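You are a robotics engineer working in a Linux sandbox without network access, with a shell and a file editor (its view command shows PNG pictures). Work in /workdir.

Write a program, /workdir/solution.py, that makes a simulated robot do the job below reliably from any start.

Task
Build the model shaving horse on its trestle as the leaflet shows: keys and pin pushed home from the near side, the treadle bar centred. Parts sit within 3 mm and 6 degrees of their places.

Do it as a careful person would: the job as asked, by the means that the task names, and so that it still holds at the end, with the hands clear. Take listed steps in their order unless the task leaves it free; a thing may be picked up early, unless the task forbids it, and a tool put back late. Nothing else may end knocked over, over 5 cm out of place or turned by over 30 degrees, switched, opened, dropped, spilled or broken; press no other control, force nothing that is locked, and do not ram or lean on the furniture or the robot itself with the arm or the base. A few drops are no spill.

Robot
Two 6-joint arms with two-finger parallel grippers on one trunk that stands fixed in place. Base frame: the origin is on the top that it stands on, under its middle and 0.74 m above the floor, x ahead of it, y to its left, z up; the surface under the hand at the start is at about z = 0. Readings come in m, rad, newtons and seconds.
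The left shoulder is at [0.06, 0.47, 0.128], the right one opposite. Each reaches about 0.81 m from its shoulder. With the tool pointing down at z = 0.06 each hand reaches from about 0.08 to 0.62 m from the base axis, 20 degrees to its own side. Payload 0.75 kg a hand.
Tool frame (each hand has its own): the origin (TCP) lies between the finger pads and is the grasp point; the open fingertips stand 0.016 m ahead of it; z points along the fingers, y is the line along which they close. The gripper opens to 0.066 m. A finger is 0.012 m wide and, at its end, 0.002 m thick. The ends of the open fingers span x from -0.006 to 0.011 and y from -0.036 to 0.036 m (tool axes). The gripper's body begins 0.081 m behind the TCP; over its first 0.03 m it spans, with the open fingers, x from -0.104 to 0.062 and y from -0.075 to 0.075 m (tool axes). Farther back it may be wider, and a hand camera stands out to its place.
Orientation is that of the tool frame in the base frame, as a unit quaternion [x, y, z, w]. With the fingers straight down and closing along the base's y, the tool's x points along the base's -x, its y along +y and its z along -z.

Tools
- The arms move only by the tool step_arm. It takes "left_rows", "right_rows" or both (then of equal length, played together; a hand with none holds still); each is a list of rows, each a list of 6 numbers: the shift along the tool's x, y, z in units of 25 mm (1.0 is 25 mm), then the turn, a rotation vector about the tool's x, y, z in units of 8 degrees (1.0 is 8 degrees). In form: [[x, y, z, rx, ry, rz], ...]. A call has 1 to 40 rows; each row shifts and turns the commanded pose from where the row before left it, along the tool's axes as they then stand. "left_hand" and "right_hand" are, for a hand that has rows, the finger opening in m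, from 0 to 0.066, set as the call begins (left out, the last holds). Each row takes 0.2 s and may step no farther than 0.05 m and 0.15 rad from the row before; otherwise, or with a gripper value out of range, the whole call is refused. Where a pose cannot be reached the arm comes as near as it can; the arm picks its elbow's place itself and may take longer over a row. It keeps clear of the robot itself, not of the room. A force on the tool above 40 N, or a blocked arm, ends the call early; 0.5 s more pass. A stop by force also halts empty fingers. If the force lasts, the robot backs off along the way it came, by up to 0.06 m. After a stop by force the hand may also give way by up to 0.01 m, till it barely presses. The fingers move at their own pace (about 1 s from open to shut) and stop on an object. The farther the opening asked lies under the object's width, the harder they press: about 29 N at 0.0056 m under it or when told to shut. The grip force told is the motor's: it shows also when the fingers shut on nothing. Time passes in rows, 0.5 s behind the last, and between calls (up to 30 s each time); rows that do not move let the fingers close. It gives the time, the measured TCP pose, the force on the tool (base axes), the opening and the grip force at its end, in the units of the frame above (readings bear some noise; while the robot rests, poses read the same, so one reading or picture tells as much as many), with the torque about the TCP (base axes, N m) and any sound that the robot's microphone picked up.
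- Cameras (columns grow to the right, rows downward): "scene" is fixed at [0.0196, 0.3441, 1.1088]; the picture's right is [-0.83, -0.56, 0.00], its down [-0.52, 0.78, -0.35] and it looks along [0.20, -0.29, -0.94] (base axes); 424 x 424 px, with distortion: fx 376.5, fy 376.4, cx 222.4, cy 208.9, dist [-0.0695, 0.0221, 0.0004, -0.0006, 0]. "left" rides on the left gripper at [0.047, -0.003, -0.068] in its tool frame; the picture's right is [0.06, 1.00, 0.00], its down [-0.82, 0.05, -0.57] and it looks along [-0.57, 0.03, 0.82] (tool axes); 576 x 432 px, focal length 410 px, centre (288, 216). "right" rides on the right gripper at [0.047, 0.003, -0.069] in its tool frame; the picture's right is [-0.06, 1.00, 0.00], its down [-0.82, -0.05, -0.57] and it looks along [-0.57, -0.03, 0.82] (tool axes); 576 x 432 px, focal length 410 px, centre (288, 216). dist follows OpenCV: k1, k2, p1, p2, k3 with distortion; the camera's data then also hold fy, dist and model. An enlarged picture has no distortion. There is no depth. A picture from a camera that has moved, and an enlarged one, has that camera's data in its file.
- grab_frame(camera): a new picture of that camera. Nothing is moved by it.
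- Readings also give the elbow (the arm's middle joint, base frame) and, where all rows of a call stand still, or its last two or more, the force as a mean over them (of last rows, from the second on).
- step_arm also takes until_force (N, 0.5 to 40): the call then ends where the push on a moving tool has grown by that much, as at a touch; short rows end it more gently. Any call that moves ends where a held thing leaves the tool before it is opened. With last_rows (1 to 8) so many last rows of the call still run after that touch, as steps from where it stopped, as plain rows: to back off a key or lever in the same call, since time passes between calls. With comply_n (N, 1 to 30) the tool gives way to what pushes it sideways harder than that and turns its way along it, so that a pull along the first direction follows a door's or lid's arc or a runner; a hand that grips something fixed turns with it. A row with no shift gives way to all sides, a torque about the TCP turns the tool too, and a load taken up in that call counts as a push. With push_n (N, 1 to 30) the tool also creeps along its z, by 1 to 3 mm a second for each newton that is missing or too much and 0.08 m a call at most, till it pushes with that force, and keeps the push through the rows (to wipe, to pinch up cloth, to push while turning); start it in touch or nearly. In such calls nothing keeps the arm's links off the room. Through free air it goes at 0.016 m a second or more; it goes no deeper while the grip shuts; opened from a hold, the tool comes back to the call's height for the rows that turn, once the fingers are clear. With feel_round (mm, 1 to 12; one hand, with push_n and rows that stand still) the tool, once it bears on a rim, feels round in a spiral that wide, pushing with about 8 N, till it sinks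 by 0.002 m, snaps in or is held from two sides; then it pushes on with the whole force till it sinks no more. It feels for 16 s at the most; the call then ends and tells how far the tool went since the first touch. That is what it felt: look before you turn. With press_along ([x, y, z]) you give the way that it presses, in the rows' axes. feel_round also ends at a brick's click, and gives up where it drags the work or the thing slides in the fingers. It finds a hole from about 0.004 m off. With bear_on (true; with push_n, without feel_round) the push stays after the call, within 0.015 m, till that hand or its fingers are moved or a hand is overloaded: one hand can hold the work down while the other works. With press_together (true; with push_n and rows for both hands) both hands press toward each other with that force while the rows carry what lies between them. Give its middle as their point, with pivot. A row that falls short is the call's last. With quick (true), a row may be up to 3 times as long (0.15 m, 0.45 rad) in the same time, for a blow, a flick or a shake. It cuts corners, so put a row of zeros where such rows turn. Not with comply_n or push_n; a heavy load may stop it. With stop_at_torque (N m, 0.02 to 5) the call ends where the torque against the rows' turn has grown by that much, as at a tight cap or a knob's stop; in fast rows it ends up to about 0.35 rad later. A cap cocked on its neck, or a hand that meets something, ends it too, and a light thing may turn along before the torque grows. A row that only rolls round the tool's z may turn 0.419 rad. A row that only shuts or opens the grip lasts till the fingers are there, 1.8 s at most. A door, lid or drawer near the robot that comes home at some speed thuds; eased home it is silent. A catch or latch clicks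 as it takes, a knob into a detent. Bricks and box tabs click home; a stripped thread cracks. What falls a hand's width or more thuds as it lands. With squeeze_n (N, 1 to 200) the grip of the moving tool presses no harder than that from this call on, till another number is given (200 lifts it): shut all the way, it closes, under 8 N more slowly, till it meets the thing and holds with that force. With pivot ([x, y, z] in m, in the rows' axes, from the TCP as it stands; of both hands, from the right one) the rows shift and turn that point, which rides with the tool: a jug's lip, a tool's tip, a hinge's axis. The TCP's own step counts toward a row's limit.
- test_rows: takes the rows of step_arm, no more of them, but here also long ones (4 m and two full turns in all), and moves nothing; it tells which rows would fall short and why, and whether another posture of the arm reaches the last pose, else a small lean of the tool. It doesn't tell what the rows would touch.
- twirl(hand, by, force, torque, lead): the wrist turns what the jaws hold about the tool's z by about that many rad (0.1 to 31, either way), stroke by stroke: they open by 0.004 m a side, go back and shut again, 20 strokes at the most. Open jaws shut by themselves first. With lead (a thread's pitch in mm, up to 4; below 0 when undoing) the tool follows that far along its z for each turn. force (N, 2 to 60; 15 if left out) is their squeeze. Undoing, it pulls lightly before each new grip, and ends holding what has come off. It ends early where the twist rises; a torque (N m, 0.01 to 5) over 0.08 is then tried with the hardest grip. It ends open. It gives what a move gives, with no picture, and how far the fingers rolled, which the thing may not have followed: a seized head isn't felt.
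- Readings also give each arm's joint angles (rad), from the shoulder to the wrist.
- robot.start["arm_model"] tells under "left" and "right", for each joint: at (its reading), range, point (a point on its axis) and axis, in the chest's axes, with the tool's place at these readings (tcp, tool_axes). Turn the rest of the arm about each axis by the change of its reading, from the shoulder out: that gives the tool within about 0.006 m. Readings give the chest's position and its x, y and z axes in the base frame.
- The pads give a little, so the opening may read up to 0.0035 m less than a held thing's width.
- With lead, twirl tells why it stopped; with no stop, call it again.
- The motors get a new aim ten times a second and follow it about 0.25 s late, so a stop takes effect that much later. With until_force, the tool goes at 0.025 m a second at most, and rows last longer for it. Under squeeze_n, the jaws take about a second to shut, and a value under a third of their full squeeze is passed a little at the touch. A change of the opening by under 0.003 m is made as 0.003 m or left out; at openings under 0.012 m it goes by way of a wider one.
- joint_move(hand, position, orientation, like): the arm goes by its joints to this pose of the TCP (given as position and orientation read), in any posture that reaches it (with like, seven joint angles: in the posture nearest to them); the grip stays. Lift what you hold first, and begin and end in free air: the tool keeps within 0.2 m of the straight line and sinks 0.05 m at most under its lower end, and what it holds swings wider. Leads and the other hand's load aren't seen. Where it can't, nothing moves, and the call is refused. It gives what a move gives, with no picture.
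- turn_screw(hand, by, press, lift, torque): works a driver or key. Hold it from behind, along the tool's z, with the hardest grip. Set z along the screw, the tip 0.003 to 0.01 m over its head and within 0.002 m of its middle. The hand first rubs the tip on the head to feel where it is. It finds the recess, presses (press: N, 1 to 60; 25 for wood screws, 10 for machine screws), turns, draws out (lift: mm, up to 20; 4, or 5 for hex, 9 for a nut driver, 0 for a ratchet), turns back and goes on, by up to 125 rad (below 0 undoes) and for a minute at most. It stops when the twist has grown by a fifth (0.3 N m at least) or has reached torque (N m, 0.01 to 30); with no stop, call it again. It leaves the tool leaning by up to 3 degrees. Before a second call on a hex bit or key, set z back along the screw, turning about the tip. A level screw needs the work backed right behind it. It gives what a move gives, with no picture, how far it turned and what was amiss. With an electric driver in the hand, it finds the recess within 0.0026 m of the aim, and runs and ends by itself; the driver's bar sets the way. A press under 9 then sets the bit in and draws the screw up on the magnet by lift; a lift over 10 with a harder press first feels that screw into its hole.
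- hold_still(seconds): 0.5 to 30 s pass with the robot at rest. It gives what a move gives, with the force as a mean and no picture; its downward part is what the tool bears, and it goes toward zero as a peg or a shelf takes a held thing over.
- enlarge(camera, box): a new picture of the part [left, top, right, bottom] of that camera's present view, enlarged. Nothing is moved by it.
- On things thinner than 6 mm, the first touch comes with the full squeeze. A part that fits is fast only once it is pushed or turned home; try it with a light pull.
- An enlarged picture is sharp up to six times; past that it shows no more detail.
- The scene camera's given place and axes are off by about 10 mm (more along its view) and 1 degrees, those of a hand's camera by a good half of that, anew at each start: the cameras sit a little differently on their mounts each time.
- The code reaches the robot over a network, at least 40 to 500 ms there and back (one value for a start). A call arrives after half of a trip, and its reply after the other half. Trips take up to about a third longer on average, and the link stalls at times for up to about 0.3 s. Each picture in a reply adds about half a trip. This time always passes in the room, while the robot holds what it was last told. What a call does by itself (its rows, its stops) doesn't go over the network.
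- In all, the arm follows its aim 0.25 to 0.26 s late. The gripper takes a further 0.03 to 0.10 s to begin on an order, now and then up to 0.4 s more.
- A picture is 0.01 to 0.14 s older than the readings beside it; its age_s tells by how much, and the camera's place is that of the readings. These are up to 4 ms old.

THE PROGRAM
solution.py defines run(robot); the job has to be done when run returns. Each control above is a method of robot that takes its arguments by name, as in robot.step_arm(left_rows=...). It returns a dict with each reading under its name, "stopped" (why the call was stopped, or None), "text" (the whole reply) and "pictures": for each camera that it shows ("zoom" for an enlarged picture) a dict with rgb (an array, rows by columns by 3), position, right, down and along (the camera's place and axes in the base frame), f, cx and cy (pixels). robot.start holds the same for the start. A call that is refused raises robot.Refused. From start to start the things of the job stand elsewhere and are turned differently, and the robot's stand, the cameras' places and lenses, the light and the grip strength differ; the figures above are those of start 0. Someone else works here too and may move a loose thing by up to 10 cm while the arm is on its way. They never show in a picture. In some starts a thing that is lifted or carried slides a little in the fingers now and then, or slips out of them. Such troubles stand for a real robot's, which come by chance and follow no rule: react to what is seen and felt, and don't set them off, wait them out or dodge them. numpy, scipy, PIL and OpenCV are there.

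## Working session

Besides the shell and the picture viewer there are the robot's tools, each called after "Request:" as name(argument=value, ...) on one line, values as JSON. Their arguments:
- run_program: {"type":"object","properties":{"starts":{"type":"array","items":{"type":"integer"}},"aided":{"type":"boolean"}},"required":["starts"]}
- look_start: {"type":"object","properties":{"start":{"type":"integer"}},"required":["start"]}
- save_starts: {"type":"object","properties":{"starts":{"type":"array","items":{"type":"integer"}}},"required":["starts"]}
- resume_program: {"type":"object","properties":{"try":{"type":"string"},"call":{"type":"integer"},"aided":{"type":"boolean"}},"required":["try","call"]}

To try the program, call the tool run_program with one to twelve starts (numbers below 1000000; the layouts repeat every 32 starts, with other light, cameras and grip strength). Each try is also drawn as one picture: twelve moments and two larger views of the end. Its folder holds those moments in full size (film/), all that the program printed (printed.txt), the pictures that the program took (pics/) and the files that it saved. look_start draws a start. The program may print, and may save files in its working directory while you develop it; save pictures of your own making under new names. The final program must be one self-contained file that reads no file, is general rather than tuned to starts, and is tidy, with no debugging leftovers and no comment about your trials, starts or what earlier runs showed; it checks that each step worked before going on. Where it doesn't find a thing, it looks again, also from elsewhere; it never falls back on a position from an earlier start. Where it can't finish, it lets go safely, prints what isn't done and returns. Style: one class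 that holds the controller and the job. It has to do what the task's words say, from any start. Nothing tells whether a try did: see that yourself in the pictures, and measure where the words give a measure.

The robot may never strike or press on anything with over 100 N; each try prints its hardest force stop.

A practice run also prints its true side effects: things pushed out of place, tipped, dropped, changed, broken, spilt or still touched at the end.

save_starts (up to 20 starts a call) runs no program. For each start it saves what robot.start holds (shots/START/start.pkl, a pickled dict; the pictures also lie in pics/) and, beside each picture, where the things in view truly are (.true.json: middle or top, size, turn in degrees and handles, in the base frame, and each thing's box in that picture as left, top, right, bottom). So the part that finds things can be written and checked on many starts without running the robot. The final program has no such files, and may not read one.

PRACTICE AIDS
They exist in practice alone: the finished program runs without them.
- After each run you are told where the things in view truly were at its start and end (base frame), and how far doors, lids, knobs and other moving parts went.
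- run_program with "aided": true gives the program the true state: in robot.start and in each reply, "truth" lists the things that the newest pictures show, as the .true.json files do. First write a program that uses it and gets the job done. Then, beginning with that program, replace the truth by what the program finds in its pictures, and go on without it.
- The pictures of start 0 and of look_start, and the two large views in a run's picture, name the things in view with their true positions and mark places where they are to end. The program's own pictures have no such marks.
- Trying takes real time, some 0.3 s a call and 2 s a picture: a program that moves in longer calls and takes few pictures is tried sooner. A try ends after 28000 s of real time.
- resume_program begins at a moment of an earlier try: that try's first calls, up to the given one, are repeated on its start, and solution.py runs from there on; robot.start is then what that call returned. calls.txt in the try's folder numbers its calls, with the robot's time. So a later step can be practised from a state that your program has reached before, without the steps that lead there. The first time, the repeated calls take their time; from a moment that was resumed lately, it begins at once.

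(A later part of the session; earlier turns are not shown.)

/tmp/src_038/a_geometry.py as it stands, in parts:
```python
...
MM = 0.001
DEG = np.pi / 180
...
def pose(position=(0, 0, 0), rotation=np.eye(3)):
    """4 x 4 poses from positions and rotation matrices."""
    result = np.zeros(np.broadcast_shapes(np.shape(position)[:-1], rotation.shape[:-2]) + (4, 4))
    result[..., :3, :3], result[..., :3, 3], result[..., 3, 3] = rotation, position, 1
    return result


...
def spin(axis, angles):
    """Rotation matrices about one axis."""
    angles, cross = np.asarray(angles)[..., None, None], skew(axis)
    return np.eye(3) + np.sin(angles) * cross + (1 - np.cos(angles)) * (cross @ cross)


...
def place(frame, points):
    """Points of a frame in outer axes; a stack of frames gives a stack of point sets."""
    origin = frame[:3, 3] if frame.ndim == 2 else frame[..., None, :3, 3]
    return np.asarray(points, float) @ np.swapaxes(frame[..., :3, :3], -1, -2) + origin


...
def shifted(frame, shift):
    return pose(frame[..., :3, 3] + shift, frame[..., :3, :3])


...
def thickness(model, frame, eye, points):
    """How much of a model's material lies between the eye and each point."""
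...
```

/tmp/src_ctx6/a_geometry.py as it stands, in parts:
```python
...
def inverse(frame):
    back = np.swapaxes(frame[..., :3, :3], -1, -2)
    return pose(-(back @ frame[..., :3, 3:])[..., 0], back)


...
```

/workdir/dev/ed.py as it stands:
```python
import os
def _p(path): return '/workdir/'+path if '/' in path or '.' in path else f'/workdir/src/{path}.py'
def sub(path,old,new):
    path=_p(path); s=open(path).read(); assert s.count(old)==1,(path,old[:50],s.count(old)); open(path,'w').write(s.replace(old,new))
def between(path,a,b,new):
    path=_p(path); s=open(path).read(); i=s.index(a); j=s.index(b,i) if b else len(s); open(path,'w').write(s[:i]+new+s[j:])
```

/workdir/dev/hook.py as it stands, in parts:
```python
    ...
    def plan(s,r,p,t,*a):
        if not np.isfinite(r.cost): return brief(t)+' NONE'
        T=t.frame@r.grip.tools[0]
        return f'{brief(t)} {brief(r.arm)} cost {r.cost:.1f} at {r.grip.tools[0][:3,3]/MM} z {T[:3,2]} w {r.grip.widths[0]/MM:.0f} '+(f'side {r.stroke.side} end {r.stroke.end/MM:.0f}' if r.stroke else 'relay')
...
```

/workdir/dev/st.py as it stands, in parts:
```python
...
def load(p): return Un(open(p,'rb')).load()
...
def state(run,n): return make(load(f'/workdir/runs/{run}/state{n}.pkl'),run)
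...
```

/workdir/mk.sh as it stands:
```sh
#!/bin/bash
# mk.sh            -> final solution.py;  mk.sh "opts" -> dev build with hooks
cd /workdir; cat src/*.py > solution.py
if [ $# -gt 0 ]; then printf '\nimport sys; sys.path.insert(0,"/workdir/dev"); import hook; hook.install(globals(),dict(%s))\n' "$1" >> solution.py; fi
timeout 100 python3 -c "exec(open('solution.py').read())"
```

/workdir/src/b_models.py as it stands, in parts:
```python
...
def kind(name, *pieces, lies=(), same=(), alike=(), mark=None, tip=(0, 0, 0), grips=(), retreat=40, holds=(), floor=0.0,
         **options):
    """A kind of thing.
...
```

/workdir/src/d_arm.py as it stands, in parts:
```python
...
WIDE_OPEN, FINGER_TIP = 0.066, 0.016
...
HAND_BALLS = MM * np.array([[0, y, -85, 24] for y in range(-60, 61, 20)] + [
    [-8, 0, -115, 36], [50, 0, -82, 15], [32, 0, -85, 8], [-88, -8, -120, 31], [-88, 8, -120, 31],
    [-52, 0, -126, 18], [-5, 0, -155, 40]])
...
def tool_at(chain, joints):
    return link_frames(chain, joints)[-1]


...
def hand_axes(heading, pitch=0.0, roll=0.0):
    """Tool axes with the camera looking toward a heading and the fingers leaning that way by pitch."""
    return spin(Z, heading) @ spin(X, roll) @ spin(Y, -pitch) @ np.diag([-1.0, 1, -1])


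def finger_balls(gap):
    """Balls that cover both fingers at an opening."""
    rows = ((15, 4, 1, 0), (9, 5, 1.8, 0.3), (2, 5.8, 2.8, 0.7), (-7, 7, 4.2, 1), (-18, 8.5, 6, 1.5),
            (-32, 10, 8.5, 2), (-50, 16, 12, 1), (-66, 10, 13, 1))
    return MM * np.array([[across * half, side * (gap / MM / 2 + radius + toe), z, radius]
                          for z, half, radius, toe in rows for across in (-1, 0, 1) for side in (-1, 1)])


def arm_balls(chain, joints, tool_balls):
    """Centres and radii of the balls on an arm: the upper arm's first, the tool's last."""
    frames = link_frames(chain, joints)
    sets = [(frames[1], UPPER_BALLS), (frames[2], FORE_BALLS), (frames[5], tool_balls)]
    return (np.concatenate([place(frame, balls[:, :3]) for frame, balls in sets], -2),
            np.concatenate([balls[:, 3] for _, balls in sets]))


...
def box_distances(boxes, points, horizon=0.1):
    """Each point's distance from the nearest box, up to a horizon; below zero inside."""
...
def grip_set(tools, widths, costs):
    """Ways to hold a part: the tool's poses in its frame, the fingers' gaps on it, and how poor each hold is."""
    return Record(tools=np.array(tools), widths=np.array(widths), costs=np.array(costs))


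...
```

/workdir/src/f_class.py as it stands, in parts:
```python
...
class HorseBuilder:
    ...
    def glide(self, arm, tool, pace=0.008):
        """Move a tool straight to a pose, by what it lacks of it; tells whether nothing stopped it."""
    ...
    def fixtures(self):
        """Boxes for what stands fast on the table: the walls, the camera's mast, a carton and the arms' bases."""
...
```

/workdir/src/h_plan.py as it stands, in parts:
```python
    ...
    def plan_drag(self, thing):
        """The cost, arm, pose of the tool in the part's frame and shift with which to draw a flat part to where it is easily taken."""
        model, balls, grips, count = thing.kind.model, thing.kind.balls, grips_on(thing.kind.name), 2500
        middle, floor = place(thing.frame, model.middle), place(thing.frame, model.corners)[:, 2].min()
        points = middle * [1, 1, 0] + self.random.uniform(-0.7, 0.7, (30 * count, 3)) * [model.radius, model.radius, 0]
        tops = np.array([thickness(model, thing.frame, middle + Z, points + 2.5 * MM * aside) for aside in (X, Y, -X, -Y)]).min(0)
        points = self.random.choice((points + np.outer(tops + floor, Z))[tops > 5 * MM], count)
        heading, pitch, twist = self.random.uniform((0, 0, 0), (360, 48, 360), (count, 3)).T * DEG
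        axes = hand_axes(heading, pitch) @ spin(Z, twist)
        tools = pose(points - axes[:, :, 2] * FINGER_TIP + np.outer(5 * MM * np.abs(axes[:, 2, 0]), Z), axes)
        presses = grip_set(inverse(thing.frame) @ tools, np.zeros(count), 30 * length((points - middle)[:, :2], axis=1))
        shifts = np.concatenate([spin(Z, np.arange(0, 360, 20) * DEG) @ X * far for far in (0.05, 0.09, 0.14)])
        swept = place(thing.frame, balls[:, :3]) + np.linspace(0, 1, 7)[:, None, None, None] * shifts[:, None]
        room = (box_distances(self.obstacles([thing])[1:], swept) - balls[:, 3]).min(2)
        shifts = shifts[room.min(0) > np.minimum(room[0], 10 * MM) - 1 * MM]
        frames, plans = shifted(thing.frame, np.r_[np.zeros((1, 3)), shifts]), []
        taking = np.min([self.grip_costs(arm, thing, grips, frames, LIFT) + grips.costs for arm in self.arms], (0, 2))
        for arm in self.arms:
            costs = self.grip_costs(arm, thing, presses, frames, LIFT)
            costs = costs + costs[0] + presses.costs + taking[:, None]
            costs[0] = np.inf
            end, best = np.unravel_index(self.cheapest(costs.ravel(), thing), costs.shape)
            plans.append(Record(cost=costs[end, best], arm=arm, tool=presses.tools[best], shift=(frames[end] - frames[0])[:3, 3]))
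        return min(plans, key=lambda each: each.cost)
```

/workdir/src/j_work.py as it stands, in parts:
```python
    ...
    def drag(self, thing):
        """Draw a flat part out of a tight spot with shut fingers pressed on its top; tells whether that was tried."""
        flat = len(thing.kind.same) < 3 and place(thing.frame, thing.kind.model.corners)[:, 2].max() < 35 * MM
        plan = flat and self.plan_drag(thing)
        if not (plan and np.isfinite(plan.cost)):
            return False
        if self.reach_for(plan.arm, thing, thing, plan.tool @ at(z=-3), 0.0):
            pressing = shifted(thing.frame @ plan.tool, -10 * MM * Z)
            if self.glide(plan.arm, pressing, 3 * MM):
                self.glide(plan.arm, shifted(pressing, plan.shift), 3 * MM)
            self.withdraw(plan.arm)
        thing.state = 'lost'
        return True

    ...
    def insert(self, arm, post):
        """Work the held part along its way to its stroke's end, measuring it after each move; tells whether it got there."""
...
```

```bash
cd /workdir && cat src/d_arm.py
```

```text
# ---------------------------------------------------------------- the arms

HANDS = ('left', 'right')
JOINT_SLOTS = [0, 1, 3, 4, 5, 6]
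JOINT_LIMITS = np.array([[-1.08, -1.0, 0.4, -2.6, 0.25, -2.95], [1.315, 1.16, 2.8, 2.6, 2.16, 2.95]])
WAIST_STOP = np.r_[1.33, np.full(5, np.inf)]
RUN_UP = np.array([0.006, 0.008, 0.007, 0.008, 0.008, 0.008])
NO_CREEP = np.array([0.45, 0.3, 0.43, 0.4, 0.4, 0.5])
UPPER_ARM, FOREARM, HAND_LENGTH = np.array([0.05955, 0.0, 0.3]), 0.3, 0.19974
WRIST_TO_TOOL = np.array([[0.0, 0, 1], [0, 1, 0], [-1, 0, 0]])
WIDE_OPEN, FINGER_TIP = 0.066, 0.016
NEAR_RIGHT_CORNER = (-0.04, -0.61)
SURVEY_PLACES = ((0.3, 0.4), (0.53, 0.42), (0.53, 0.14), (0.33, 0.0), (0.14, 0.15), (0.08, 0.28), (0.22, 0.27))
# Dip, distance, swing, roll and sideways aim of the views of the trestle that each arm is calibrated with.
TRESTLE_VIEWS = ((80, 0.33, 0, 0, 0.08), (50, 0.38, 30, 40, 0.08), (50, 0.38, -30, -40, 0),
                 (90, 0.3, 0, 70, -0.03), (70, 0.3, 0, -70, 0.05), (35, 0.45, 0, 0, 0))
GLANCES = np.array([*turned(X, [0, 16]), *turned(Y, [-21, 21])])
WINDOW, HOVER, PINCH_GAP, TRACKED = 0.055, 0.0025, 0.0325, 0.25
STANDOFF, HEADROOM, LIFT = 0.014, 0.008 * Z, 0.04 * Z

# Balls (x, y, z and radius) that cover the upper arm, the forearm and the hand without its fingers.
UPPER_BALLS = MM * np.array([[0, 0, 120, 32], [0, 0, 180, 32], [0, 0, 240, 35], [5, 0, 295, 42], [60, 0, 300, 48]])
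FORE_BALLS = MM * np.array([[x, 0, 0, 46] for x in (50, 85, 120, 160, 200, 250, 300)])
HAND_BALLS = MM * np.array([[0, y, -85, 24] for y in range(-60, 61, 20)] + [
    [-8, 0, -115, 36], [50, 0, -82, 15], [32, 0, -85, 8], [-88, -8, -120, 31], [-88, 8, -120, 31],
    [-52, 0, -126, 18], [-5, 0, -155, 40]])
BODY_BALLS = len(UPPER_BALLS) + len(FORE_BALLS) + len(HAND_BALLS)


def read_tool(reply, hand):
    return pose(reply[f'{hand}_position'], Rotation.from_quat(reply[f'{hand}_orientation']).as_matrix())


def link_frames(chain, joints):
    """Poses of the turret, upper arm, forearm, rolled forearm, wrist and tool."""
    angles = np.moveaxis(joints + chain.offsets, -1, 0)
    links = [pose(rotation=spin(Z, chain.side * angles[0])), pose(rotation=spin(Y, angles[1])),
             pose(UPPER_ARM, spin(Y, angles[2] - np.pi / 2)), pose(rotation=spin(X, chain.side * angles[3])),
             pose(X * FOREARM, spin(Y, angles[4])),
             pose(X * HAND_LENGTH, spin(X, chain.side * angles[5]) @ WRIST_TO_TOOL) @ chain.flange]
    return list(itertools.accumulate(links, np.matmul, initial=chain.base))[1:]


def tool_at(chain, joints):
    return link_frames(chain, joints)[-1]


def tool_rates(chain, joints):
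    """The tool's twist for a unit turn of each joint, as columns."""
    return twist_between(tool_at(chain, joints), tool_at(chain, joints + 1e-5 * np.eye(6))).T / 1e-5


def joints_for(chain, tool):
    """The joint angles, elbow up and wrist bent down, for tool poses; NaN where they are too far."""
    tool = inverse(chain.base) @ tool @ inverse(chain.flange)
    wrist = tool[..., :3, 3] - tool[..., :3, 2] * HAND_LENGTH
    span, upper = length(wrist, axis=-1), length(UPPER_ARM)
    span = np.where((span > 0.05) & (span < upper + FOREARM), span, np.nan)
    crank = np.arctan2(UPPER_ARM[0], UPPER_ARM[2])
    heading = np.arctan2(wrist[..., 1], wrist[..., 0])
    lean = (np.arctan2(np.hypot(wrist[..., 0], wrist[..., 1]), wrist[..., 2]) - crank
            - np.arccos((span ** 2 + upper ** 2 - FOREARM ** 2) / (2 * span * upper)))
    bend = np.arccos((span ** 2 - upper ** 2 - FOREARM ** 2) / (2 * upper * FOREARM)) + crank
    rest = spin(Y, np.pi / 2 - lean - bend) @ spin(Z, -heading) @ tool[..., :3, :3] @ WRIST_TO_TOOL.T
    roll, twist = np.arctan2(rest[..., 1, 0], -rest[..., 2, 0]), np.arctan2(rest[..., 0, 1], rest[..., 0, 2])
    nod = np.arccos(np.clip(rest[..., 0, 0], -1, 1))
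    angles = [chain.side * heading, lean, bend, chain.side * roll, nod, chain.side * twist]
    return np.stack(angles, -1) - chain.offsets


def joint_room(joints):
    """How far postures are from the nearest joint limit; below zero where they cannot be taken."""
    return np.nan_to_num(np.minimum(joints - JOINT_LIMITS[0], JOINT_LIMITS[1] - joints).min(-1), nan=-1.0)


def wrist_radius(joints):
    """How far the wrist stands out from the turret's axis."""
    lean, bend = joints[..., 1], joints[..., 2]
    return UPPER_ARM[0] * np.cos(lean) + UPPER_ARM[2] * np.sin(lean) + FOREARM * np.sin(lean + bend)


def hand_axes(heading, pitch=0.0, roll=0.0):
    """Tool axes with the camera looking toward a heading and the fingers leaning that way by pitch."""
    return spin(Z, heading) @ spin(X, roll) @ spin(Y, -pitch) @ np.diag([-1.0, 1, -1])


def finger_balls(gap):
    """Balls that cover both fingers at an opening."""
    rows = ((15, 4, 1, 0), (9, 5, 1.8, 0.3), (2, 5.8, 2.8, 0.7), (-7, 7, 4.2, 1), (-18, 8.5, 6, 1.5),
            (-32, 10, 8.5, 2), (-50, 16, 12, 1), (-66, 10, 13, 1))
    return MM * np.array([[across * half, side * (gap / MM / 2 + radius + toe), z, radius]
                          for z, half, radius, toe in rows for across in (-1, 0, 1) for side in (-1, 1)])


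def arm_balls(chain, joints, tool_balls):
    """Centres and radii of the balls on an arm: the upper arm's first, the tool's last."""
    frames = link_frames(chain, joints)
    sets = [(frames[1], UPPER_BALLS), (frames[2], FORE_BALLS), (frames[5], tool_balls)]
    return (np.concatenate([place(frame, balls[:, :3]) for frame, balls in sets], -2),
            np.concatenate([balls[:, 3] for _, balls in sets]))


def box(low, high, frame=np.eye(4), skin=0.0):
    """An obstacle between two corners of a frame, grown on all sides by a skin."""
    low, high = np.asarray(low, float), np.asarray(high, float)
    return Record(back=inverse(frame @ pose((low + high) / 2)), half=(high - low) / 2, skin=skin)


def box_distances(boxes, points, horizon=0.1):
    """Each point's distance from the nearest box, up to a horizon; below zero inside."""
    flat = points.reshape(-1, 3)
    nearest = np.full(len(flat), horizon)
    for obstacle in boxes if len(flat) else ():
        beyond = np.abs(place(obstacle.back, flat)) - obstacle.half
        farthest = np.maximum(np.maximum(beyond[:, 0], beyond[:, 1]), beyond[:, 2])
        close = np.flatnonzero(farthest - obstacle.skin < nearest)
        outside = length(np.maximum(beyond[close], 0), axis=1)
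        nearest[close] = np.minimum(nearest[close], np.where(outside > 0, outside, farthest[close]) - obstacle.skin)
    return nearest.reshape(points.shape[:-1])


def ball_distances(points, centres, radii):
    """Each point's distance from the nearest ball."""
    batches = np.array_split(points.reshape(-1, 3), points.size // 3000 + 1)
    return np.concatenate([(cdist(batch, centres) - radii).min(1) for batch in batches]).reshape(points.shape[:-1])


def free_room(chain, postures, tool_balls, boxes, beside=None):
    """For each posture and each ball on an arm, the distance to boxes, to the arm itself and to balls beside it."""
    centres, radii = arm_balls(chain, postures, tool_balls)
    distances, hand = box_distances(boxes, centres), (..., slice(-len(tool_balls), None))
    if beside:
        distances = np.minimum(distances, ball_distances(centres, *beside) - 0.015)
    own = length(centres[..., -len(tool_balls):, None, :] - centres[..., None, :3, :], axis=-1).min(-1) - 0.05
    distances[hand] = np.minimum(distances[hand], own)
    return distances - radii


def line_of(start, end, step):
    """Evenly spaced postures after start, up to end."""
    count = int(np.abs(end - start).max() / step) + 1
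    return start + (end - start) * (np.arange(1, count + 1) / count)[:, None]


def find_path(start, goal, is_free, random, rounds=400):
    """Corner postures of a free way between two postures, found by growing a tree from each; or None."""
    def free_part(a, b):
        line = line_of(a, b, 0.04)
        return line[:np.argmin(np.r_[is_free(line), False])]

    def joined(a, b):
        return is_free(line_of(a, b, 0.04)).all()

    if joined(start, goal):
        return [goal]
    trees = [[[start]], [[goal]]]
    weights = np.array([1, 1, 1, 0.4, 0.5, 0.3])
    for attempt in range(rounds):
        spread = 0.25 + attempt / rounds
        aim = start + (goal - start) * random.uniform(-0.1, 1.1, 6) + random.normal([0, -0.25, -0.1, 0, 0, 0], spread)
        aim = np.clip(aim, *JOINT_LIMITS)
        branches = {}
        for k in (attempt % 2, 1 - attempt % 2):
            branch = min(trees[k], key=lambda way: np.abs((way[-1] - aim) * weights).sum())
            grown = free_part(branch[-1], aim)
            if len(grown) < 2:
                break
            branches[k] = branch + [grown[-1]]
            trees[k] += [branch + [grown[len(grown) // 2]], branches[k]]
            aim = grown[-1]
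        if len(branches) == 2 and np.allclose(branches[0][-1], branches[1][-1]):
            corners, path = branches[0] + branches[1][-2::-1], [start]
            while len(corners) > 1:
                far = next((k for k in range(len(corners) - 1, 1, -1) if joined(corners[0], corners[k])), 1)
                corners = corners[far:]
                path.append(corners[0])
            return path[1:]
    return None


def grip_set(tools, widths, costs):
    """Ways to hold a part: the tool's poses in its frame, the fingers' gaps on it, and how poor each hold is."""
    return Record(tools=np.array(tools), widths=np.array(widths), costs=np.array(costs))


def some_grips(grips, which):
    return grip_set(grips.tools[which], grips.widths[which], grips.costs[which])


def pinched(kind, tools, spans, depth):
    """Whether both pads, so far apart, still bear on a part at some depth behind their ends."""
    toes = place(tools, [[0, 0, FINGER_TIP - depth]]) + tools[:, None, :3, 1] * spans[:, None, None] * [[-0.49], [0.49]]
    return np.all(box_distances([box(*ends) for ends in kind.model.bounds], toes) < 0, 1)


@functools.cache
def grips_on(name, askew=False):
    """The grips that lie flat on a part's faces, or else some that are askew and will only do to carry it."""
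    kind = next(each for each in KIT if each.name == name)
    boxes, random, grips = [box(*ends) for ends in kind.model.bounds], np.random.default_rng(2), []
    for (point, axis, width, cost), side in itertools.product(kind.grips, (1, -1)):
        angles, backs = np.reshape(np.meshgrid(np.arange(0, 360, 7.5) * DEG, np.array([0, 7, 10.5, 13]) * MM), (2, -1))
        angles, backs = (np.tile(values, 60 if askew else 1) for values in (angles, backs))
        skews, slides = askew * random.normal(0, [[[15 * DEG]], [[0.2 * kind.model.radius]]], (2, len(angles), 3)) * (1 - axis)
        along = spin(axis, angles) @ np.roll(axis, 1)
        across = np.broadcast_to(side * axis, along.shape)
        axes = Rotation.from_rotvec(skews).as_matrix() @ np.stack([np.cross(across, along), across, along], -1)
        tools = pose(np.multiply(point, MM) + slides - axes[..., 2] * backs[:, None], axes)
        slant = length(skews, axis=1)
        widths = np.round((width + 10 * np.sin(slant)) / np.cos(slant)) * MM
        keep = pinched(kind, tools, width * MM / np.cos(slant), 3 * MM) & (widths < WIDE_OPEN - 4 * MM) & (slant < 35 * DEG)
        for each in np.unique(widths[keep]):
            balls, chosen = np.r_[HAND_BALLS + [0, 0, 0, 8 * MM], finger_balls(each + 2 * MM)], keep & (widths == each)
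            keep[chosen] = np.all(box_distances(boxes, place(tools[chosen], balls[:, :3])) > balls[:, 3], 1)
        costs = cost + 0.7 * (backs / 0.013) ** 3 + 4 * slant + 20 * length(slides, axis=1)
        grips.append((tools[keep], widths[keep], costs[keep]))
    return grip_set(*map(np.concatenate, zip(*grips)))


def opening_for(width):
    return min(width + 12 * MM, WIDE_OPEN)
```

```bash
cd /workdir && grep -h "robot's body" runs/03[6-9]*/log.txt | cut -c1-260 | head -20; grep -l "robot's body" runs/03[6-9]*/log.txt; cat > /tmp/t.py <<'E'
import sys; sys.path.insert(0,'/workdir/dev')
from st import *
e=state('039_start196',1369)
for a in e.arms:
    for q in a.troubles:
        balls=np.r_[HAND_BALLS,finger_balls(0.024)]
        c,r=arm_balls(a.chain,q,balls)
        out=[]
        for b in e.fixtures()[-3:]:
            d=box_distances([b],c)-r; out.append((int(d.argmin()),round(d.min()*1e3,1)))
        hand=c[-len(balls):]
        own=length(hand[:,None]-c[None,:3],axis=-1).min(-1)-0.05-r[-len(balls):]
        print(a.name,q,out,(own.argmin()+12,round(own.min()*1e3,1)),tool_at(a.chain,q)[:3,3]*100)
E
OMP_NUM_THREADS=1 timeout 100 python3 /tmp/t.py
```

```text
[764 1079s]   TEXT right hand out of reach, approached as far as the arm can: row 1 (row 1: the arm would meet the robot's body; short by 0.005 m and 0.0 rad)
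[767 1079s]   TEXT right hand out of reach, approached as far as the arm can: row 1 (row 1: the arm would meet the robot's body; short by 0.009 m and 0.017 rad)
[1138 1555s]   TEXT right hand out of reach, approached as far as the arm can: row 2 (row 2: the arm would meet the robot's body; short by 0.004 m and 0.017 rad)
[1163 1574s]   TEXT right hand out of reach, approached as far as the arm can: row 17 (row 17: the arm would meet the robot's body; short by 0.011 m and 0.07 rad)
[1186 1592s]   TEXT right hand out of reach, approached as far as the arm can: row 32 (row 32: the arm would meet the robot's body; short by 0.01 m and 0.052 rad)
[1308 2042s]   TEXT right hand out of reach, approached as far as the arm can: row 21 (row 21: the arm would meet the robot's body; short by 0.007 m and 0.07 rad)
[1321 2113s]   TEXT right hand out of reach, approached as far as the arm can: row 26 (row 26: the arm would meet the robot's body; short by 0.011 m and 0.052 rad)
[257 607s]   TEXT left hand out of reach, approached as far as the arm can: row 2 (row 2: the arm would meet the robot's body; short by 0.007 m and 0.0 rad)
runs/037_start158/log.txt
runs/039_start196/log.txt
runs/039_start205/log.txt
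left [ 0.2  -0.18  2.16 -0.01  1.08  1.72] [(4, np.float64(52.0)), (4, np.float64(52.0)), (4, np.float64(52.0))] (np.int64(18), np.float64(179.9)) [34.83 41.88 11.63]
right [ 1.3   0.3   1.62 -0.44  0.44  1.85] [(4, np.float64(52.0)), (0, np.float64(36.2)), (4, np.float64(52.0))] (np.int64(25), np.float64(309.3)) [25.08  6.67 15.78]
right [ 0.02 -0.05  2.55  0.27  1.16  0.65] [(36, np.float64(6.7)), (0, np.float64(36.7)), (4, np.float64(52.0))] (np.int64(12), np.float64(121.7)) [ 19.11 -40.98   2.83]
right [ 0.5  -0.36  2.52 -0.09  1.2   1.22] [(30, np.float64(24.0)), (0, np.float64(36.0)), (4, np.float64(52.0))] (np.int64(12), np.float64(105.9)) [ 19.86 -40.14   7.23]
right [ 0.36 -0.33  2.51  0.01  1.2  -1.95] [(27, np.float64(26.6)), (0, np.float64(36.1)), (4, np.float64(52.0))] (np.int64(18), np.float64(109.4)) [ 20.64 -40.86   6.84]
right [ 0.71 -0.2   2.59 -0.12  1.02  0.44] [(36, np.float64(17.4)), (0, np.float64(36.5)), (4, np.float64(52.0))] (np.int64(20), np.float64(132.6)) [ 18.05 -38.32   2.74]
right [ 0.57 -0.19  2.58 -0.01  1.05 -0.59] [(37, np.float64(10.7)), (0, np.float64(36.5)), (4, np.float64(52.0))] (np.int64(20), np.float64(137.3)) [ 18.06 -38.94   2.78]
right [ 0.88 -0.17  2.59 -0.26  1.07  1.87] [(42, np.float64(9.0)), (12, np.float64(26.8)), (4, np.float64(52.0))] (np.int64(12), np.float64(108.9)) [ 17.7  -38.2    2.69]
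right [ 0.39 -0.14  2.56  0.09  1.11  2.71] [(26, np.float64(18.8)), (22, np.float64(29.0)), (4, np.float64(52.0))] (np.int64(22), np.float64(71.9)) [ 18.61 -39.12   2.72]
right [ 0.61 -0.38  2.5  -0.07  1.24 -1.14] [(31, np.float64(29.3)), (0, np.float64(35.9)), (4, np.float64(52.0))] (np.int64(18), np.float64(104.7)) [ 19.38 -38.77   8.25]
right [ 0.5  -0.31  2.49 -0.02  1.22  1.92] [(26, np.float64(31.7)), (0, np.float64(36.2)), (4, np.float64(52.0))] (np.int64(12), np.float64(110.1)) [ 19.92 -38.5    7.14]
right [ 0.55 -0.15  2.55 -0.01  1.1  -2.68] [(27, np.float64(13.8)), (0, np.float64(36.6)), (4, np.float64(52.0))] (np.int64(23), np.float64(76.2)) [ 18.38 -38.85   2.75]
right [ 0.83 -0.05  2.52 -0.18  1.16 -1.55] [(27, np.float64(4.8)), (0, np.float64(36.7)), (4, np.float64(52.0))] (np.int64(18), np.float64(107.5)) [ 17.57 -38.48   2.61]
```

```bash
cd /workdir && cp -r src /tmp/src_039 && cat > /tmp/e.py <<'E'
import sys; sys.path.insert(0,'/workdir/dev')
from ed import *
between('h_plan',"        points = middle * [1, 1, 0] + self.random","        shifts = np.concatenate([spin(Z, np.arange(0, 360, 20)",
'''
        def tops(spots, margin):
            ring = spin(Z, np.arange(0, 360, 45) * DEG) @ X * margin
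            return np.min([thickness(model, thing.frame, middle + Z, spots + aside) for aside in ring], 0)

        points = middle * [1, 1, 0] + self.random.uniform(-0.7, 0.7, (20 * count, 3)) * [model.radius, model.radius, 0]
        points = self.random.choice(points[tops(points, 2.5 * MM) > 5 * MM], count)
        rims = sum(tops(points, margin * MM) < 5 * MM for margin in (5, 8, 11))
        heading, pitch, twist = self.random.uniform((0, 0, 0), (360, 48, 360), (count, 3)).T * DEG
        axes = hand_axes(heading, pitch) @ spin(Z, twist)
        toes = FINGER_TIP * axes[:, :, 2] - 5 * MM * np.clip(axes[:, 2:, 0] / 0.15, -1, 1) * axes[:, :, 0]
        tools = pose(points + np.outer(tops(points, 2.5 * MM) + floor, Z) - toes, axes)
        presses = grip_set(inverse(thing.frame) @ tools, np.zeros(count), 30 * length((points - middle)[:, :2], axis=1) + rims)
''')
sub('j_work','''            pressing = shifted(thing.frame @ plan.tool, -10 * MM * Z)
            if self.glide(plan.arm, pressing, 3 * MM):
                self.glide(plan.arm, shifted(pressing, plan.shift), 3 * MM)
''','''            for tool in shifted(thing.frame @ plan.tool, np.outer([0, 1], plan.shift)):
                softness = np.clip(60 * length((tool - plan.arm.drawn.base)[:2, 3]) ** 2, 3, 10) * MM
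                if not self.glide(plan.arm, shifted(tool, -softness * Z), 3 * MM):
                    break
''')
E
python3 /tmp/e.py; cat > /tmp/t.py <<'E'
import sys,time; sys.path.insert(0,'/workdir/dev')
from st import *
for run,n,nm in (('039_start217',977,'seat'),('039_start196',1198,'key')):
    e=state(run,n)
    th=[t for t in e.things if t.kind.name==nm and t.state!='built'][0]
    for k in range(3):
        t=time.time(); p=e.plan_drag(th)
        tip=place(p.tool,[[5*MM,0,FINGER_TIP],[-5*MM,0,FINGER_TIP]])
        print(nm,p.cost,p.shift,tip.ravel()*1e3,(th.frame@p.tool)[:3,2],time.time()-t)
E
OMP_NUM_THREADS=1 timeout 500 python3 /tmp/t.py; sed -n 1,200p dev/hook.py | grep -n "state\b\|n0\|upto\|main" | head -20
```

```text
seat 3.1222069281654266 [0.14 0.   0.  ] [ 7.21 17.59 17.89 -1.68 19.58 13.76] [-0.55 -0.19 -0.81] 8.123639345169067
seat 3.123845900812747 [0.13 0.05 0.  ] [ 9.84 24.68 15.36  0.36 21.92 13.77] [-0.53 -0.21 -0.82] 7.9764931201934814
seat 3.1005278459455208 [0.13 0.05 0.  ] [-12.13  22.88  13.63 -20.55  17.58  14.68] [-0.53 -0.14 -0.84] 7.600318670272827
key 5.252553188922011 [0.05 0.08 0.  ] [-7.76  3.21  7.47  1.01 -0.35  4.25] [-0.24 -0.26 -0.94] 37.70250964164734
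key 5.237919426519153 [ 0.11 -0.09  0.  ] [-9.17 -0.63  8.69 -0.18 -0.99  4.32] [-0.31 -0.31 -0.9 ] 38.92162251472473
key 5.187944705338727 [ 0.13 -0.05  0.  ] [ 0.38 -0.13  4.24 -3.58 -8.97  6.73] [-0.22 -0.33 -0.92] 40.08609175682068
18:    S=type('S',(),dict(n=opts.get('n0',0),t0=time.time(),depth=0,log=None,truth=[],k=0,last=None,views=0))
63:        if t.state!='held' and r: return None
69:        if hasattr(x,'state'): return f'{x.kind.name}:{x.state}'+('' if x.frame is None else f'@{x.frame[:3,3]*100}')
145:        S.n0=S.n; self.robot.hold_still(seconds=0.5)
147:        Pk(open(f'state{S.n}.pkl','wb')).dump({k:v for k,v in vars(self).items() if k!='robot'}); P('=== checkpoint',S.n,step.kind.name)
148:        if os.path.exists('/tmp/stop') or number>opts.get('upto',99) or sum(t.failures for t in self.things)>opts.get('fails',5): raise KeyboardInterrupt
154:            if opts.get('state'):
155:                e=B.__new__(B); vars(e).update(Un(open(opts['state'],'rb')).load()); e.robot=spy
156:                pics=Un(open(os.path.dirname(opts['state'])+'/start.pkl','rb')).load(); spy.start=pics
162:                    old=vars(e).pop('built'); e.trestle.state='built'; e.parts=old+[None]*(13-len(old))
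168:            if 'main' in opts: opts['main'](e,P,S)
```

```bash
cd /workdir && cat > /tmp/e.py <<'E'
import sys; sys.path.insert(0,'/workdir/dev')
from ed import *
sub('h_plan','''        presses = grip_set(inverse(thing.frame) @ tools, np.zeros(count), 30 * length((points - middle)[:, :2], axis=1) + rims)
''','''        costs = 30 * length((points - middle)[:, :2], axis=1) + rims * (1 + 2 * np.abs(axes[:, 2, 0]))
        presses = grip_set(inverse(thing.frame) @ tools, np.zeros(count), costs)
''')
E
python3 /tmp/e.py; ./mk.sh "state='/workdir/runs/039_start217/state977.pkl',n0=977,fails=20,tmax=1500"
```

```text
(no output)
```

Request:
resume_program(try="039_start217", call=977, aided=true)

```text
start 217: the program ran to its end; ended at 3009 s after 282 calls; force stops 0; side effects: none; picture: runs/040_start217/film.png
truly, at the start (base frame, m): model trestle middle [0.288, 0.026, 0.064], turned 105.0 degrees; cherry riser middle [0.272, 0.353, 0.025], turned 1.0 degrees; cherry riser middle [0.097, 0.049, 0.045], turned 141.0 degrees; slotted bridge middle [0.234, 0.424, 0.01], turned -86.0 degrees; maple lever middle [0.343, 0.298, 0.105], turned -101.0 degrees; walnut horse head middle [0.083, -0.111, 0.011], turned 104.0 degrees; brass pivot pin middle [0.229, -0.221, 0.016], turned -90.0 degrees; walnut treadle bar middle [0.232, -0.263, 0.016], turned -90.0 degrees; tapered walnut key middle [0.295, -0.306, 0.005], turned -46.0 degrees; tapered walnut key middle [0.397, -0.345, 0.005], turned 135.0 degrees; tapered walnut key middle [0.341, -0.417, 0.005], turned -148.0 degrees; cherry seat board middle [0.018, -0.32, 0.007], turned 82.0 degrees; green leather seat pad middle [0.089, 0.305, 0.008], turned 72.0 degrees; leaflet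 middle [0.541, -0.208, 0.133], turned -89.0 degrees; slotted block middle [0.354, 0.357, 0.012], turned -101.0 degrees; pin rest middle [0.232, -0.305, 0.007], turned -90.0 degrees
truly, at the end (base frame, m): model trestle middle [0.287, 0.026, 0.064], turned 105.0 degrees; cherry riser middle [0.311, -0.066, 0.136], turned 104.0 degrees; cherry riser middle [0.326, -0.124, 0.137], turned 104.0 degrees; slotted bridge middle [0.305, -0.041, 0.147], turned 104.0 degrees; maple lever middle [0.296, -0.005, 0.116], turned 104.0 degrees; walnut horse head middle [0.293, 0.003, 0.179], turned 105.0 degrees; brass pivot pin middle [0.3, -0.006, 0.146], turned 104.0 degrees; walnut treadle bar middle [0.293, -0.001, 0.044], turned 105.0 degrees; tapered walnut key middle [0.31, -0.065, 0.162], turned 104.0 degrees; tapered walnut key middle [0.296, -0.011, 0.194], turned 104.0 degrees; tapered walnut key middle [0.325, -0.124, 0.163], turned 105.0 degrees; cherry seat board middle [0.255, 0.151, 0.114], turned 105.0 degrees; green leather seat pad middle [0.255, 0.151, 0.129], turned 104.0 degrees; slotted block middle [0.354, 0.357, 0.012], turned -101.0 degrees; pin rest middle [0.232, -0.306, 0.007], turned -90.0 degrees; leaflet middle [0.541, -0.208, 0.133], turned -89.0 degrees
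The shaving horse is built.
```

```bash
cd /workdir && ./lg 040_start217 977 1100 'plan|drag|glide|find|STOP|pick' | head -40; ./mk.sh "state='/workdir/runs/039_start196/state1198.pkl',n0=1198,fails=20,tmax=1500"
```

```text
982 plan seat:loose@[1.4 -32.2 0.] NONE 
982 > drag seat:loose@[1.4 -32.2 0.]
982 plan_drag R cost 2.7 shift [13.2 4.8 0.] at [2.7 -31.7 2.7] z [-0.6 -0.2 -0.8] (9s)
988 glide R by [-11.1 -4.9 -16.1] left [-0.5 0.4 0.6][-0.1 0.1 -0.2] 
992 glide R by [-1.6 -0.5 -5.8] left [-1.5 -1.1 -3.6][-0.2 0. 0.1] 
994 glide R by [130. 46.7 -3.6] left [2.9 -2.2 2.8][0.1 -0.1 -0.1] (6s)
996 glide R by [22.4 9.5 31.7] left [-0.9 -1.2 1.4][0.3 0.4 0.2] 
996 < drag (25s)
1003 find seat:loose@[9.6 -28.3 0.1] 
1006 plan seat:loose@[9.6 -28.4 0.1] R cost 7.5 at [0. 3.4 19.6] z [-0.2 0.1 -1.] w 58 relay 
1006 > pick R seat:loose@[9.6 -28.4 0.1]
1012 glide R by [-4.9 1.9 -19.3] left [0.5 -0. -0.3][-0.2 -0.1 0.1] 
1019 glide R by [0. 0. 40.] left [-0.2 -0.5 -1.2][-0.3 0.2 -0.3] 
1020 < pick (11s)
1026 glide R by [-1. 0.3 -13.3] left [-0.7 -1.2 -4.][-0.2 0.1 -0.1] 
1030 glide R by [10.4 -0.8 38.6] left [0.3 -0.1 2.7][0.6 -0.2 -0.] 
1034 plan seat:loose@[15.8 -2.4 0.] L cost 3.2 at [0. 3.4 19.6] z [-0.3 0. -1.] w 58 side 1 end 0 
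1034 > pick L seat:loose@[15.8 -2.4 0.]
1039 < pick False 
1047 find_trestle #10 sh 0.78 [28.3 2.5] 104.3 (9s)
1054 find seat:loose@[14.4 -8. 0.] 
1057 plan seat:loose@[14.5 -8. 0.] L cost 4.1 at [0. 5. 19.] z [-0.4 0. -0.9] w 58 side 1 end 0 
1057 > pick L seat:loose@[14.5 -8. 0.]
1072 glide L by [-8.7 0.3 -19.5] left [0.6 0.8 -5.8][0.4 0.1 0.1] 
1081 glide L by [0. 0. 40.] left [0.1 -0. 4.1][-0.1 -0. 0.1] 
1082 < pick (18s)
```

Request:
resume_program(try="039_start196", call=1198, aided=true)

```text
start 196: the program ran to its end; ended at 3797 s after 605 calls; force stops 1, the hardest at 40 N; side effects: none; picture: runs/041_start196/film.png
truly, at the start (base frame, m): model trestle middle [0.352, 0.024, 0.064], turned -99.0 degrees; cherry riser middle [0.65, 0.325, 0.015], turned -148.0 degrees; cherry riser middle [0.62, 0.449, 0.045], turned 14.0 degrees; slotted bridge middle [0.4, 0.367, 0.01], turned -74.0 degrees; maple lever middle [0.584, 0.208, 0.105], turned -58.0 degrees; walnut horse head middle [0.19, -0.075, 0.011], turned -129.0 degrees; brass pivot pin middle [0.329, -0.221, 0.016], turned -90.0 degrees; walnut treadle bar middle [0.332, -0.263, 0.016], turned -90.0 degrees; tapered walnut key middle [0.389, -0.311, 0.005], turned -14.0 degrees; tapered walnut key middle [0.434, -0.392, 0.005], turned 29.0 degrees; tapered walnut key middle [0.175, -0.391, 0.005], turned 32.0 degrees; cherry seat board middle [0.47, -0.292, 0.007], turned -89.0 degrees; green leather seat pad middle [0.197, 0.374, 0.008], turned 59.0 degrees; slotted block middle [0.553, 0.259, 0.012], turned -58.0 degrees; pin rest middle [0.332, -0.305, 0.007], turned -90.0 degrees; leaflet middle [0.638, -0.165, 0.133], turned -90.0 degrees
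truly, at the end (base frame, m): model trestle middle [0.352, 0.024, 0.064], turned -99.0 degrees; cherry riser middle [0.367, 0.117, 0.136], turned -99.0 degrees; cherry riser middle [0.376, 0.177, 0.137], turned -99.0 degrees; slotted bridge middle [0.363, 0.092, 0.147], turned -99.0 degrees; maple lever middle [0.357, 0.058, 0.116], turned -99.0 degrees; walnut horse head middle [0.355, 0.045, 0.178], turned -99.0 degrees; brass pivot pin middle [0.353, 0.058, 0.146], turned -99.0 degrees; walnut treadle bar middle [0.358, 0.059, 0.044], turned 81.0 degrees; tapered walnut key middle [0.377, 0.176, 0.163], turned -99.0 degrees; tapered walnut key middle [0.366, 0.117, 0.162], turned -99.0 degrees; tapered walnut key middle [0.357, 0.057, 0.194], turned -99.0 degrees; cherry seat board middle [0.332, -0.104, 0.114], turned 81.0 degrees; green leather seat pad middle [0.332, -0.104, 0.129], turned -99.0 degrees; pin rest middle [0.33, -0.306, 0.007], turned -91.0 degrees; slotted block middle [0.553, 0.259, 0.012], turned -58.0 degrees; paint carton middle [0.319, -0.655, 0.01], turned -86.0 degrees
truly, parts that move: tan card box inner wall turns from 90 (shut) to 0 (open) degrees: -0 at the start, -0 to -0 on the way, -0 at the end; tan card box wall top turns from 90 (shut) to 0 (open) degrees: -0 at the start, -0 to -0 on the way, -0 at the end; tan card box front wall turns from 90 (shut) to 0 (open) degrees: -0 at the start, -0 to -0 on the way, -0 at the end; tan card box left front ear turns from 90 (shut) to 0 (open) degrees: -0 at the start, -0 to -0 on the way, -0 at the end
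The shaving horse is built.
```

```bash
cd /workdir; ./lg 041_start196 1198 1900 'plan|drag|find |STOP|pick|build|TEXT|check|insert' | head -70
```

```text
1198 > build 1
1198 < build 
1198 > build 2
1198 < build 
1198 > build 3
1198 < build 
1198 > build 4
1198 < build 
1198 > build 5
1198 < build 
1198 > build 6
1198 < build 
1198 > build 7
1198 < build 
1198 > build 8
1198 < build 
1198 > build 9
1198 < build 
1198 > build 10
1199 === checkpoint 1199 key
1205 find key:loose@[17.2 -38.9 0.5] 
1208 plan key:loose@[17.3 -38.9 0.5] R cost 19.0 at [4.1 -22.8 14.7] z [-0.5 0.3 -0.8] w 12 relay 
1208 > drag key:loose@[17.3 -38.9 0.5]
1208 plan_drag R cost 5.5 shift [13.2 -4.8 0.] at [18. -39.7 2.6] z [-0.3 0.1 -1.] (42s)
1210 TEXT right hand out of reach, approached as far as the arm can: row 30 (row 30: the arm would meet the robot's body; short by
1211 < drag (50s)
1212 === checkpoint 1212 key
1218 find key:loose@[17.3 -38.9 0.5] 
1221 plan key:loose@[17.3 -38.9 0.5] R cost 19.0 at [4.4 -22.4 15.1] z [-0.1 -0.4 -0.9] w 12 relay 
1221 > drag key:loose@[17.3 -38.9 0.5]
1221 plan_drag R cost 5.5 shift [10.7 -9. 0.] at [18. -39.4 2.5] z [-0.3 0. -0.9] (43s)
1223 TEXT right hand out of reach, approached as far as the arm can: row 18 (row 18: the arm would meet the robot's body; short by
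1224 < drag (50s)
1225 === checkpoint 1225 key
1231 find key:loose@[17.3 -38.9 0.5] 
1234 plan key:loose@[17.3 -38.9 0.5] R cost 19.0 at [4.1 -22.8 14.7] z [-0.5 0.3 -0.8] w 12 relay 
1234 > drag key:loose@[17.3 -38.9 0.5]
1234 plan_drag R cost 5.5 shift [10.7 -9. 0.] at [17.5 -38.3 2.3] z [-0.2 -0.4 -0.9] (39s)
1246 STOP stopped in row 4 (right hand): the force on the tool passed its limit at 40 N (the readings are from after the stop); th
1248 < drag (53s)
1249 === checkpoint 1249 key
1255 find key:loose@[23. -43.9 0.5] 
1258 plan key:loose@[22.9 -44. 0.5] R cost 6.4 at [0. -25.4 12.6] z [-0.1 0.2 -1.] w 8 relay 
1258 > pick R key:loose@[22.9 -44. 0.5]
1272 < pick (8s)
1284 === checkpoint 1284 key
1289 plan key:loose@[20.1 3.3 0.5] L cost 2.3 at [0. -25.4 12.6] z [-0.1 0.1 -1.] w 8 side 1 end 0 
1289 > pick L key:loose@[20.1 3.3 0.5]
1307 < pick (12s)
1313 > insert L
1358 < insert (50s)
1364 check key:started@[35.3 6.1 19.4] depth 1.7 
1365 === checkpoint 1365 key
1387 check key:built@[35.4 6. 19.3] depth 0.1 
1387 < build (299s)
1387 > build 11
1388 === checkpoint 1388 seat
1393 plan seat:loose@[46.8 -28.9 -0.1] R cost 1.8 at [0. 0. 20.] z [-0. -0. -1.] w 58 side 1 end 0 
1393 > pick R seat:loose@[46.8 -28.9 -0.1]
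1411 < pick (10s)
1413 STOP stopped in row 14 (right hand): the held thing left the tool; the commanded pose is now the Ad one
1413 TEXT heard: thud
1415 === checkpoint 1415 seat
1421 find seat:loose@[36.3 -38.1 0.1] 
1424 plan seat:loose@[36.4 -38. 0.1] R cost 17.0 at [0. 12.6 26.6] z [0.1 0.1 -1.] w 58 relay 
1424 > pick R seat:loose@[36.4 -38. 0.1]
1427 < pick False 
1438 === checkpoint 1438 seat
1444 find seat:loose@[36.1 -38. 1.1] 
1447 plan seat:loose@[36.1 -38.1 1.1] R cost 2.0 at [0. 1.7 19.9] z [-0.3 -0.1 -0.9] w 58 side 1 end 0 
```

```bash
cd /workdir && cat > /tmp/t.py <<'E'
import sys,glob,re,pickle; sys.path.insert(0,'/workdir/dev')
import numpy as np
d='/workdir/runs/039_start205/'
fs=sorted(glob.glob(d+'truth*.pkl'),key=lambda f:int(re.findall(r'(\d+)\.pkl',f)[0]))
for f in fs:
    T=pickle.load(open(f,'rb'))
    last=None
    for x in T:
        print(type(x), str(x)[:300]); break
    break
print(len(fs))
E
python3 /tmp/t.py; grep -n "truth" dev/hook.py | cut -c1-200; ./lg 039_start205 0 5000 '> build|plan |STOP|TEXT|pick' | head -60
```

```text
<class 'dict'> {'name': 'model trestle', 'centre': [0.336, -0.009, 0.064], 'size': [0.41, 0.13, 0.128], 'yaw': -95.0, 'tilt': 0, 'foot_top_z': [0.0, 0.128]}
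31
4:def error(s,t,truth,G):
5:    d=truth['things'] if isinstance(truth,dict) else truth
13:def versus(s,t,truth,G):
14:    e=error(s,t,truth,G); return '' if e is None else f' ERR {e}'
18:    S=type('S',(),dict(n=opts.get('n0',0),t0=time.time(),depth=0,log=None,truth=[],k=0,last=None,views=0))
29:                if r.get('truth'): S.truth=r['truth']
53:        pickle.dump(dict(rgb=view.rgb,frame=view.frame,focal=view.focal,centre=view.centre,size=view.size,face=face,truth=S.truth),open(f'mouth{S.n}.pkl','wb')); return r
105:        return f'depth {r[0]/MM:.1f} off {K@(G["place"](t.frame,t.kind.tip)-G["place"](w,t.kind.tip))/MM} ang {K@G["twist_between"](w,t.frame)[3:]/DEG}{versus(s,t,S.truth,G)}'
133:            Pk(open(f'cor/{S.n:04d}_{name}.pkl','wb')).dump(({k:v for k,v in vars(self).items() if k!='robot'},[strip(x) for x in a],S.truth))
140:        Pk(open('views.pkl','wb')).dump((d,[G['changed'](v,tone=None) for v in views],S.truth)); return fl(self,views)
146:        if S.truth: pickle.dump(S.truth,open(f'truth{S.n}.pkl','wb'))
94 > build 1
95 plan riser:loose@[52. 17.8 -0.] L cost 0.5 at [0. 0. 78.] z [-0. -0. -1.] w 14 side 1 end 0 
95 plan riser:loose@[13.8 6.6 0.1] L cost 0.9 at [0. 0. 78.] z [-0.4 -0.3 -0.9] w 14 side 1 end 0 
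101 plan riser:loose@[52. 17.7 -0.] L cost 0.5 at [0. 0. 78.] z [-0. -0. -1.] w 14 side 1 end 0 
101 > pick L riser:loose@[52. 17.7 -0.]
117 < pick (8s)
158 > build 2
167 plan riser:loose@[13.8 6.6 0.1] L cost 0.9 at [0. 0. 78.] z [-0.3 -0.3 -0.9] w 14 side 1 end 0 
167 > pick L riser:loose@[13.8 6.6 0.1]
182 < pick (12s)
221 > build 3
227 plan bridge:loose@[25.3 38.3 0.2] L cost 1.4 at [-45. 0. 20.5] z [0. 0. -1.] w 44 side 1 end 0 
227 > pick L bridge:loose@[25.3 38.3 0.2]
230 < pick False 
250 plan bridge:loose@[21.1 46.5 0.3] L cost 18.8 at [24.4 -0. 30.6] z [-0.1 0.4 -0.9] w 45 relay 
250 > pick L bridge:loose@[21.1 46.5 0.3]
257 TEXT left hand out of reach, approached as far as the arm can: row 2 (row 2: the arm would meet the robot's body; short by 0.0
260 < pick False (6s)
281 plan bridge:loose@[21.1 46.5 0.3] L cost 19.3 at [22. 0.3 25.7] z [-0.2 0.6 -0.8] w 45 relay 
281 > pick L bridge:loose@[21.1 46.5 0.3]
297 < pick (12s)
312 plan bridge:loose@[50. 34.1 -0.] L cost 1.3 at [-46.4 0. 20.4] z [-0. 0.1 -1.] w 44 side 1 end 0 
312 > pick L bridge:loose@[50. 34.1 -0.]
328 < pick (10s)
368 > build 4
369 plan key:loose@[40.6 -35.9 0.5] R cost 6.1 at [0. -23.7 12.9] z [0. -0. -1.] w 8 relay 
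369 plan key:loose@[39.5 -26.4 0.5] R cost 6.1 at [0. -25.4 12.6] z [0.1 0.1 -1.] w 8 relay 
369 plan key:loose@[29. -42.7 1.6] R cost 6.8 at [0. -23.7 12.9] z [0. 0. -1.] w 8 relay 
374 plan key:loose@[40.7 -36. 0.5] R cost 6.1 at [0. -23.7 12.9] z [0. -0. -1.] w 8 relay 
374 > pick R key:loose@[40.7 -36. 0.5]
390 < pick (10s)
402 plan key:loose@[22.6 2.3 0.5] L cost 2.2 at [0. -23.7 12.9] z [-0. 0. -1.] w 8 side 1 end 0 
402 plan key:loose@[39.5 -26.4 0.5] R cost 6.2 at [0. -25.4 12.6] z [0.1 0.1 -1.] w 8 relay 
402 plan key:loose@[29. -42.7 1.6] R cost 6.9 at [0. -23.7 12.9] z [0. 0. -1.] w 8 relay 
407 plan key:loose@[22.6 2.2 0.5] L cost 2.2 at [0. -23.7 12.9] z [-0. 0. -1.] w 8 side 1 end 0 
407 > pick L key:loose@[22.6 2.2 0.5]
421 < pick (9s)
496 > build 5
497 plan key:loose@[39.5 -26.4 0.5] R cost 6.2 at [0. -23.7 12.9] z [0. 0. -1.] w 8 relay 
497 plan key:loose@[29. -42.7 1.6] R cost 6.8 at [0. -23.7 12.9] z [0. 0. -1.] w 8 relay 
502 plan key:loose@[39.6 -26.4 0.5] R cost 6.2 at [0. -23.7 12.9] z [0. 0. -1.] w 8 relay 
502 > pick R key:loose@[39.6 -26.4 0.5]
516 < pick (10s)
527 plan key:loose@[19.3 -1.2 0.5] L cost 2.3 at [0. -25.4 12.6] z [-0.2 0. -1.] w 8 side 1 end 0 
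527 plan key:loose@[29. -42.7 1.6] R cost 6.9 at [0. -23.7 12.9] z [0. 0. -1.] w 8 relay 
530 plan key:loose@[19.3 -1.2 0.5] L cost 2.3 at [0. -25.4 12.6] z [-0.2 0. -1.] w 8 side 1 end 0 
530 > pick L key:loose@[19.3 -1.2 0.5]
549 < pick (14s)
620 > build 6
627 plan lever:loose@[38.5 31. 0.9] L cost 1.2 at [-4.9 0. 176.9] z [-0.1 -0.7 -0.7] w 14 side 1 end 0 
627 > pick L lever:loose@[38.5 31. 0.9]
644 < pick (12s)
664 plan lever:loose@[52.1 58.2 0.9] L cost 17.6 at [-15.8 -0. 151.4] z [0.1 0.3 -0.9] w 14 relay 
664 > pick L lever:loose@[52.1 58.2 0.9]
681 < pick (14s)
699 plan lever:loose@[48.1 17.7 1.2] L cost 4.7 at [4.9 0. 176.9] z [0. -0.7 -0.7] w 14 relay (14s)
699 > pick L lever:loose@[48.1 17.7 1.2]
714 < pick (12s)
732 plan lever:loose@[47.6 32.5 0.] L cost 1.3 at [0. 0. 172.] z [0.2 0.6 -0.8] w 14 side 1 end 0 
732 > pick L lever:loose@[47.6 32.5 0.]
```

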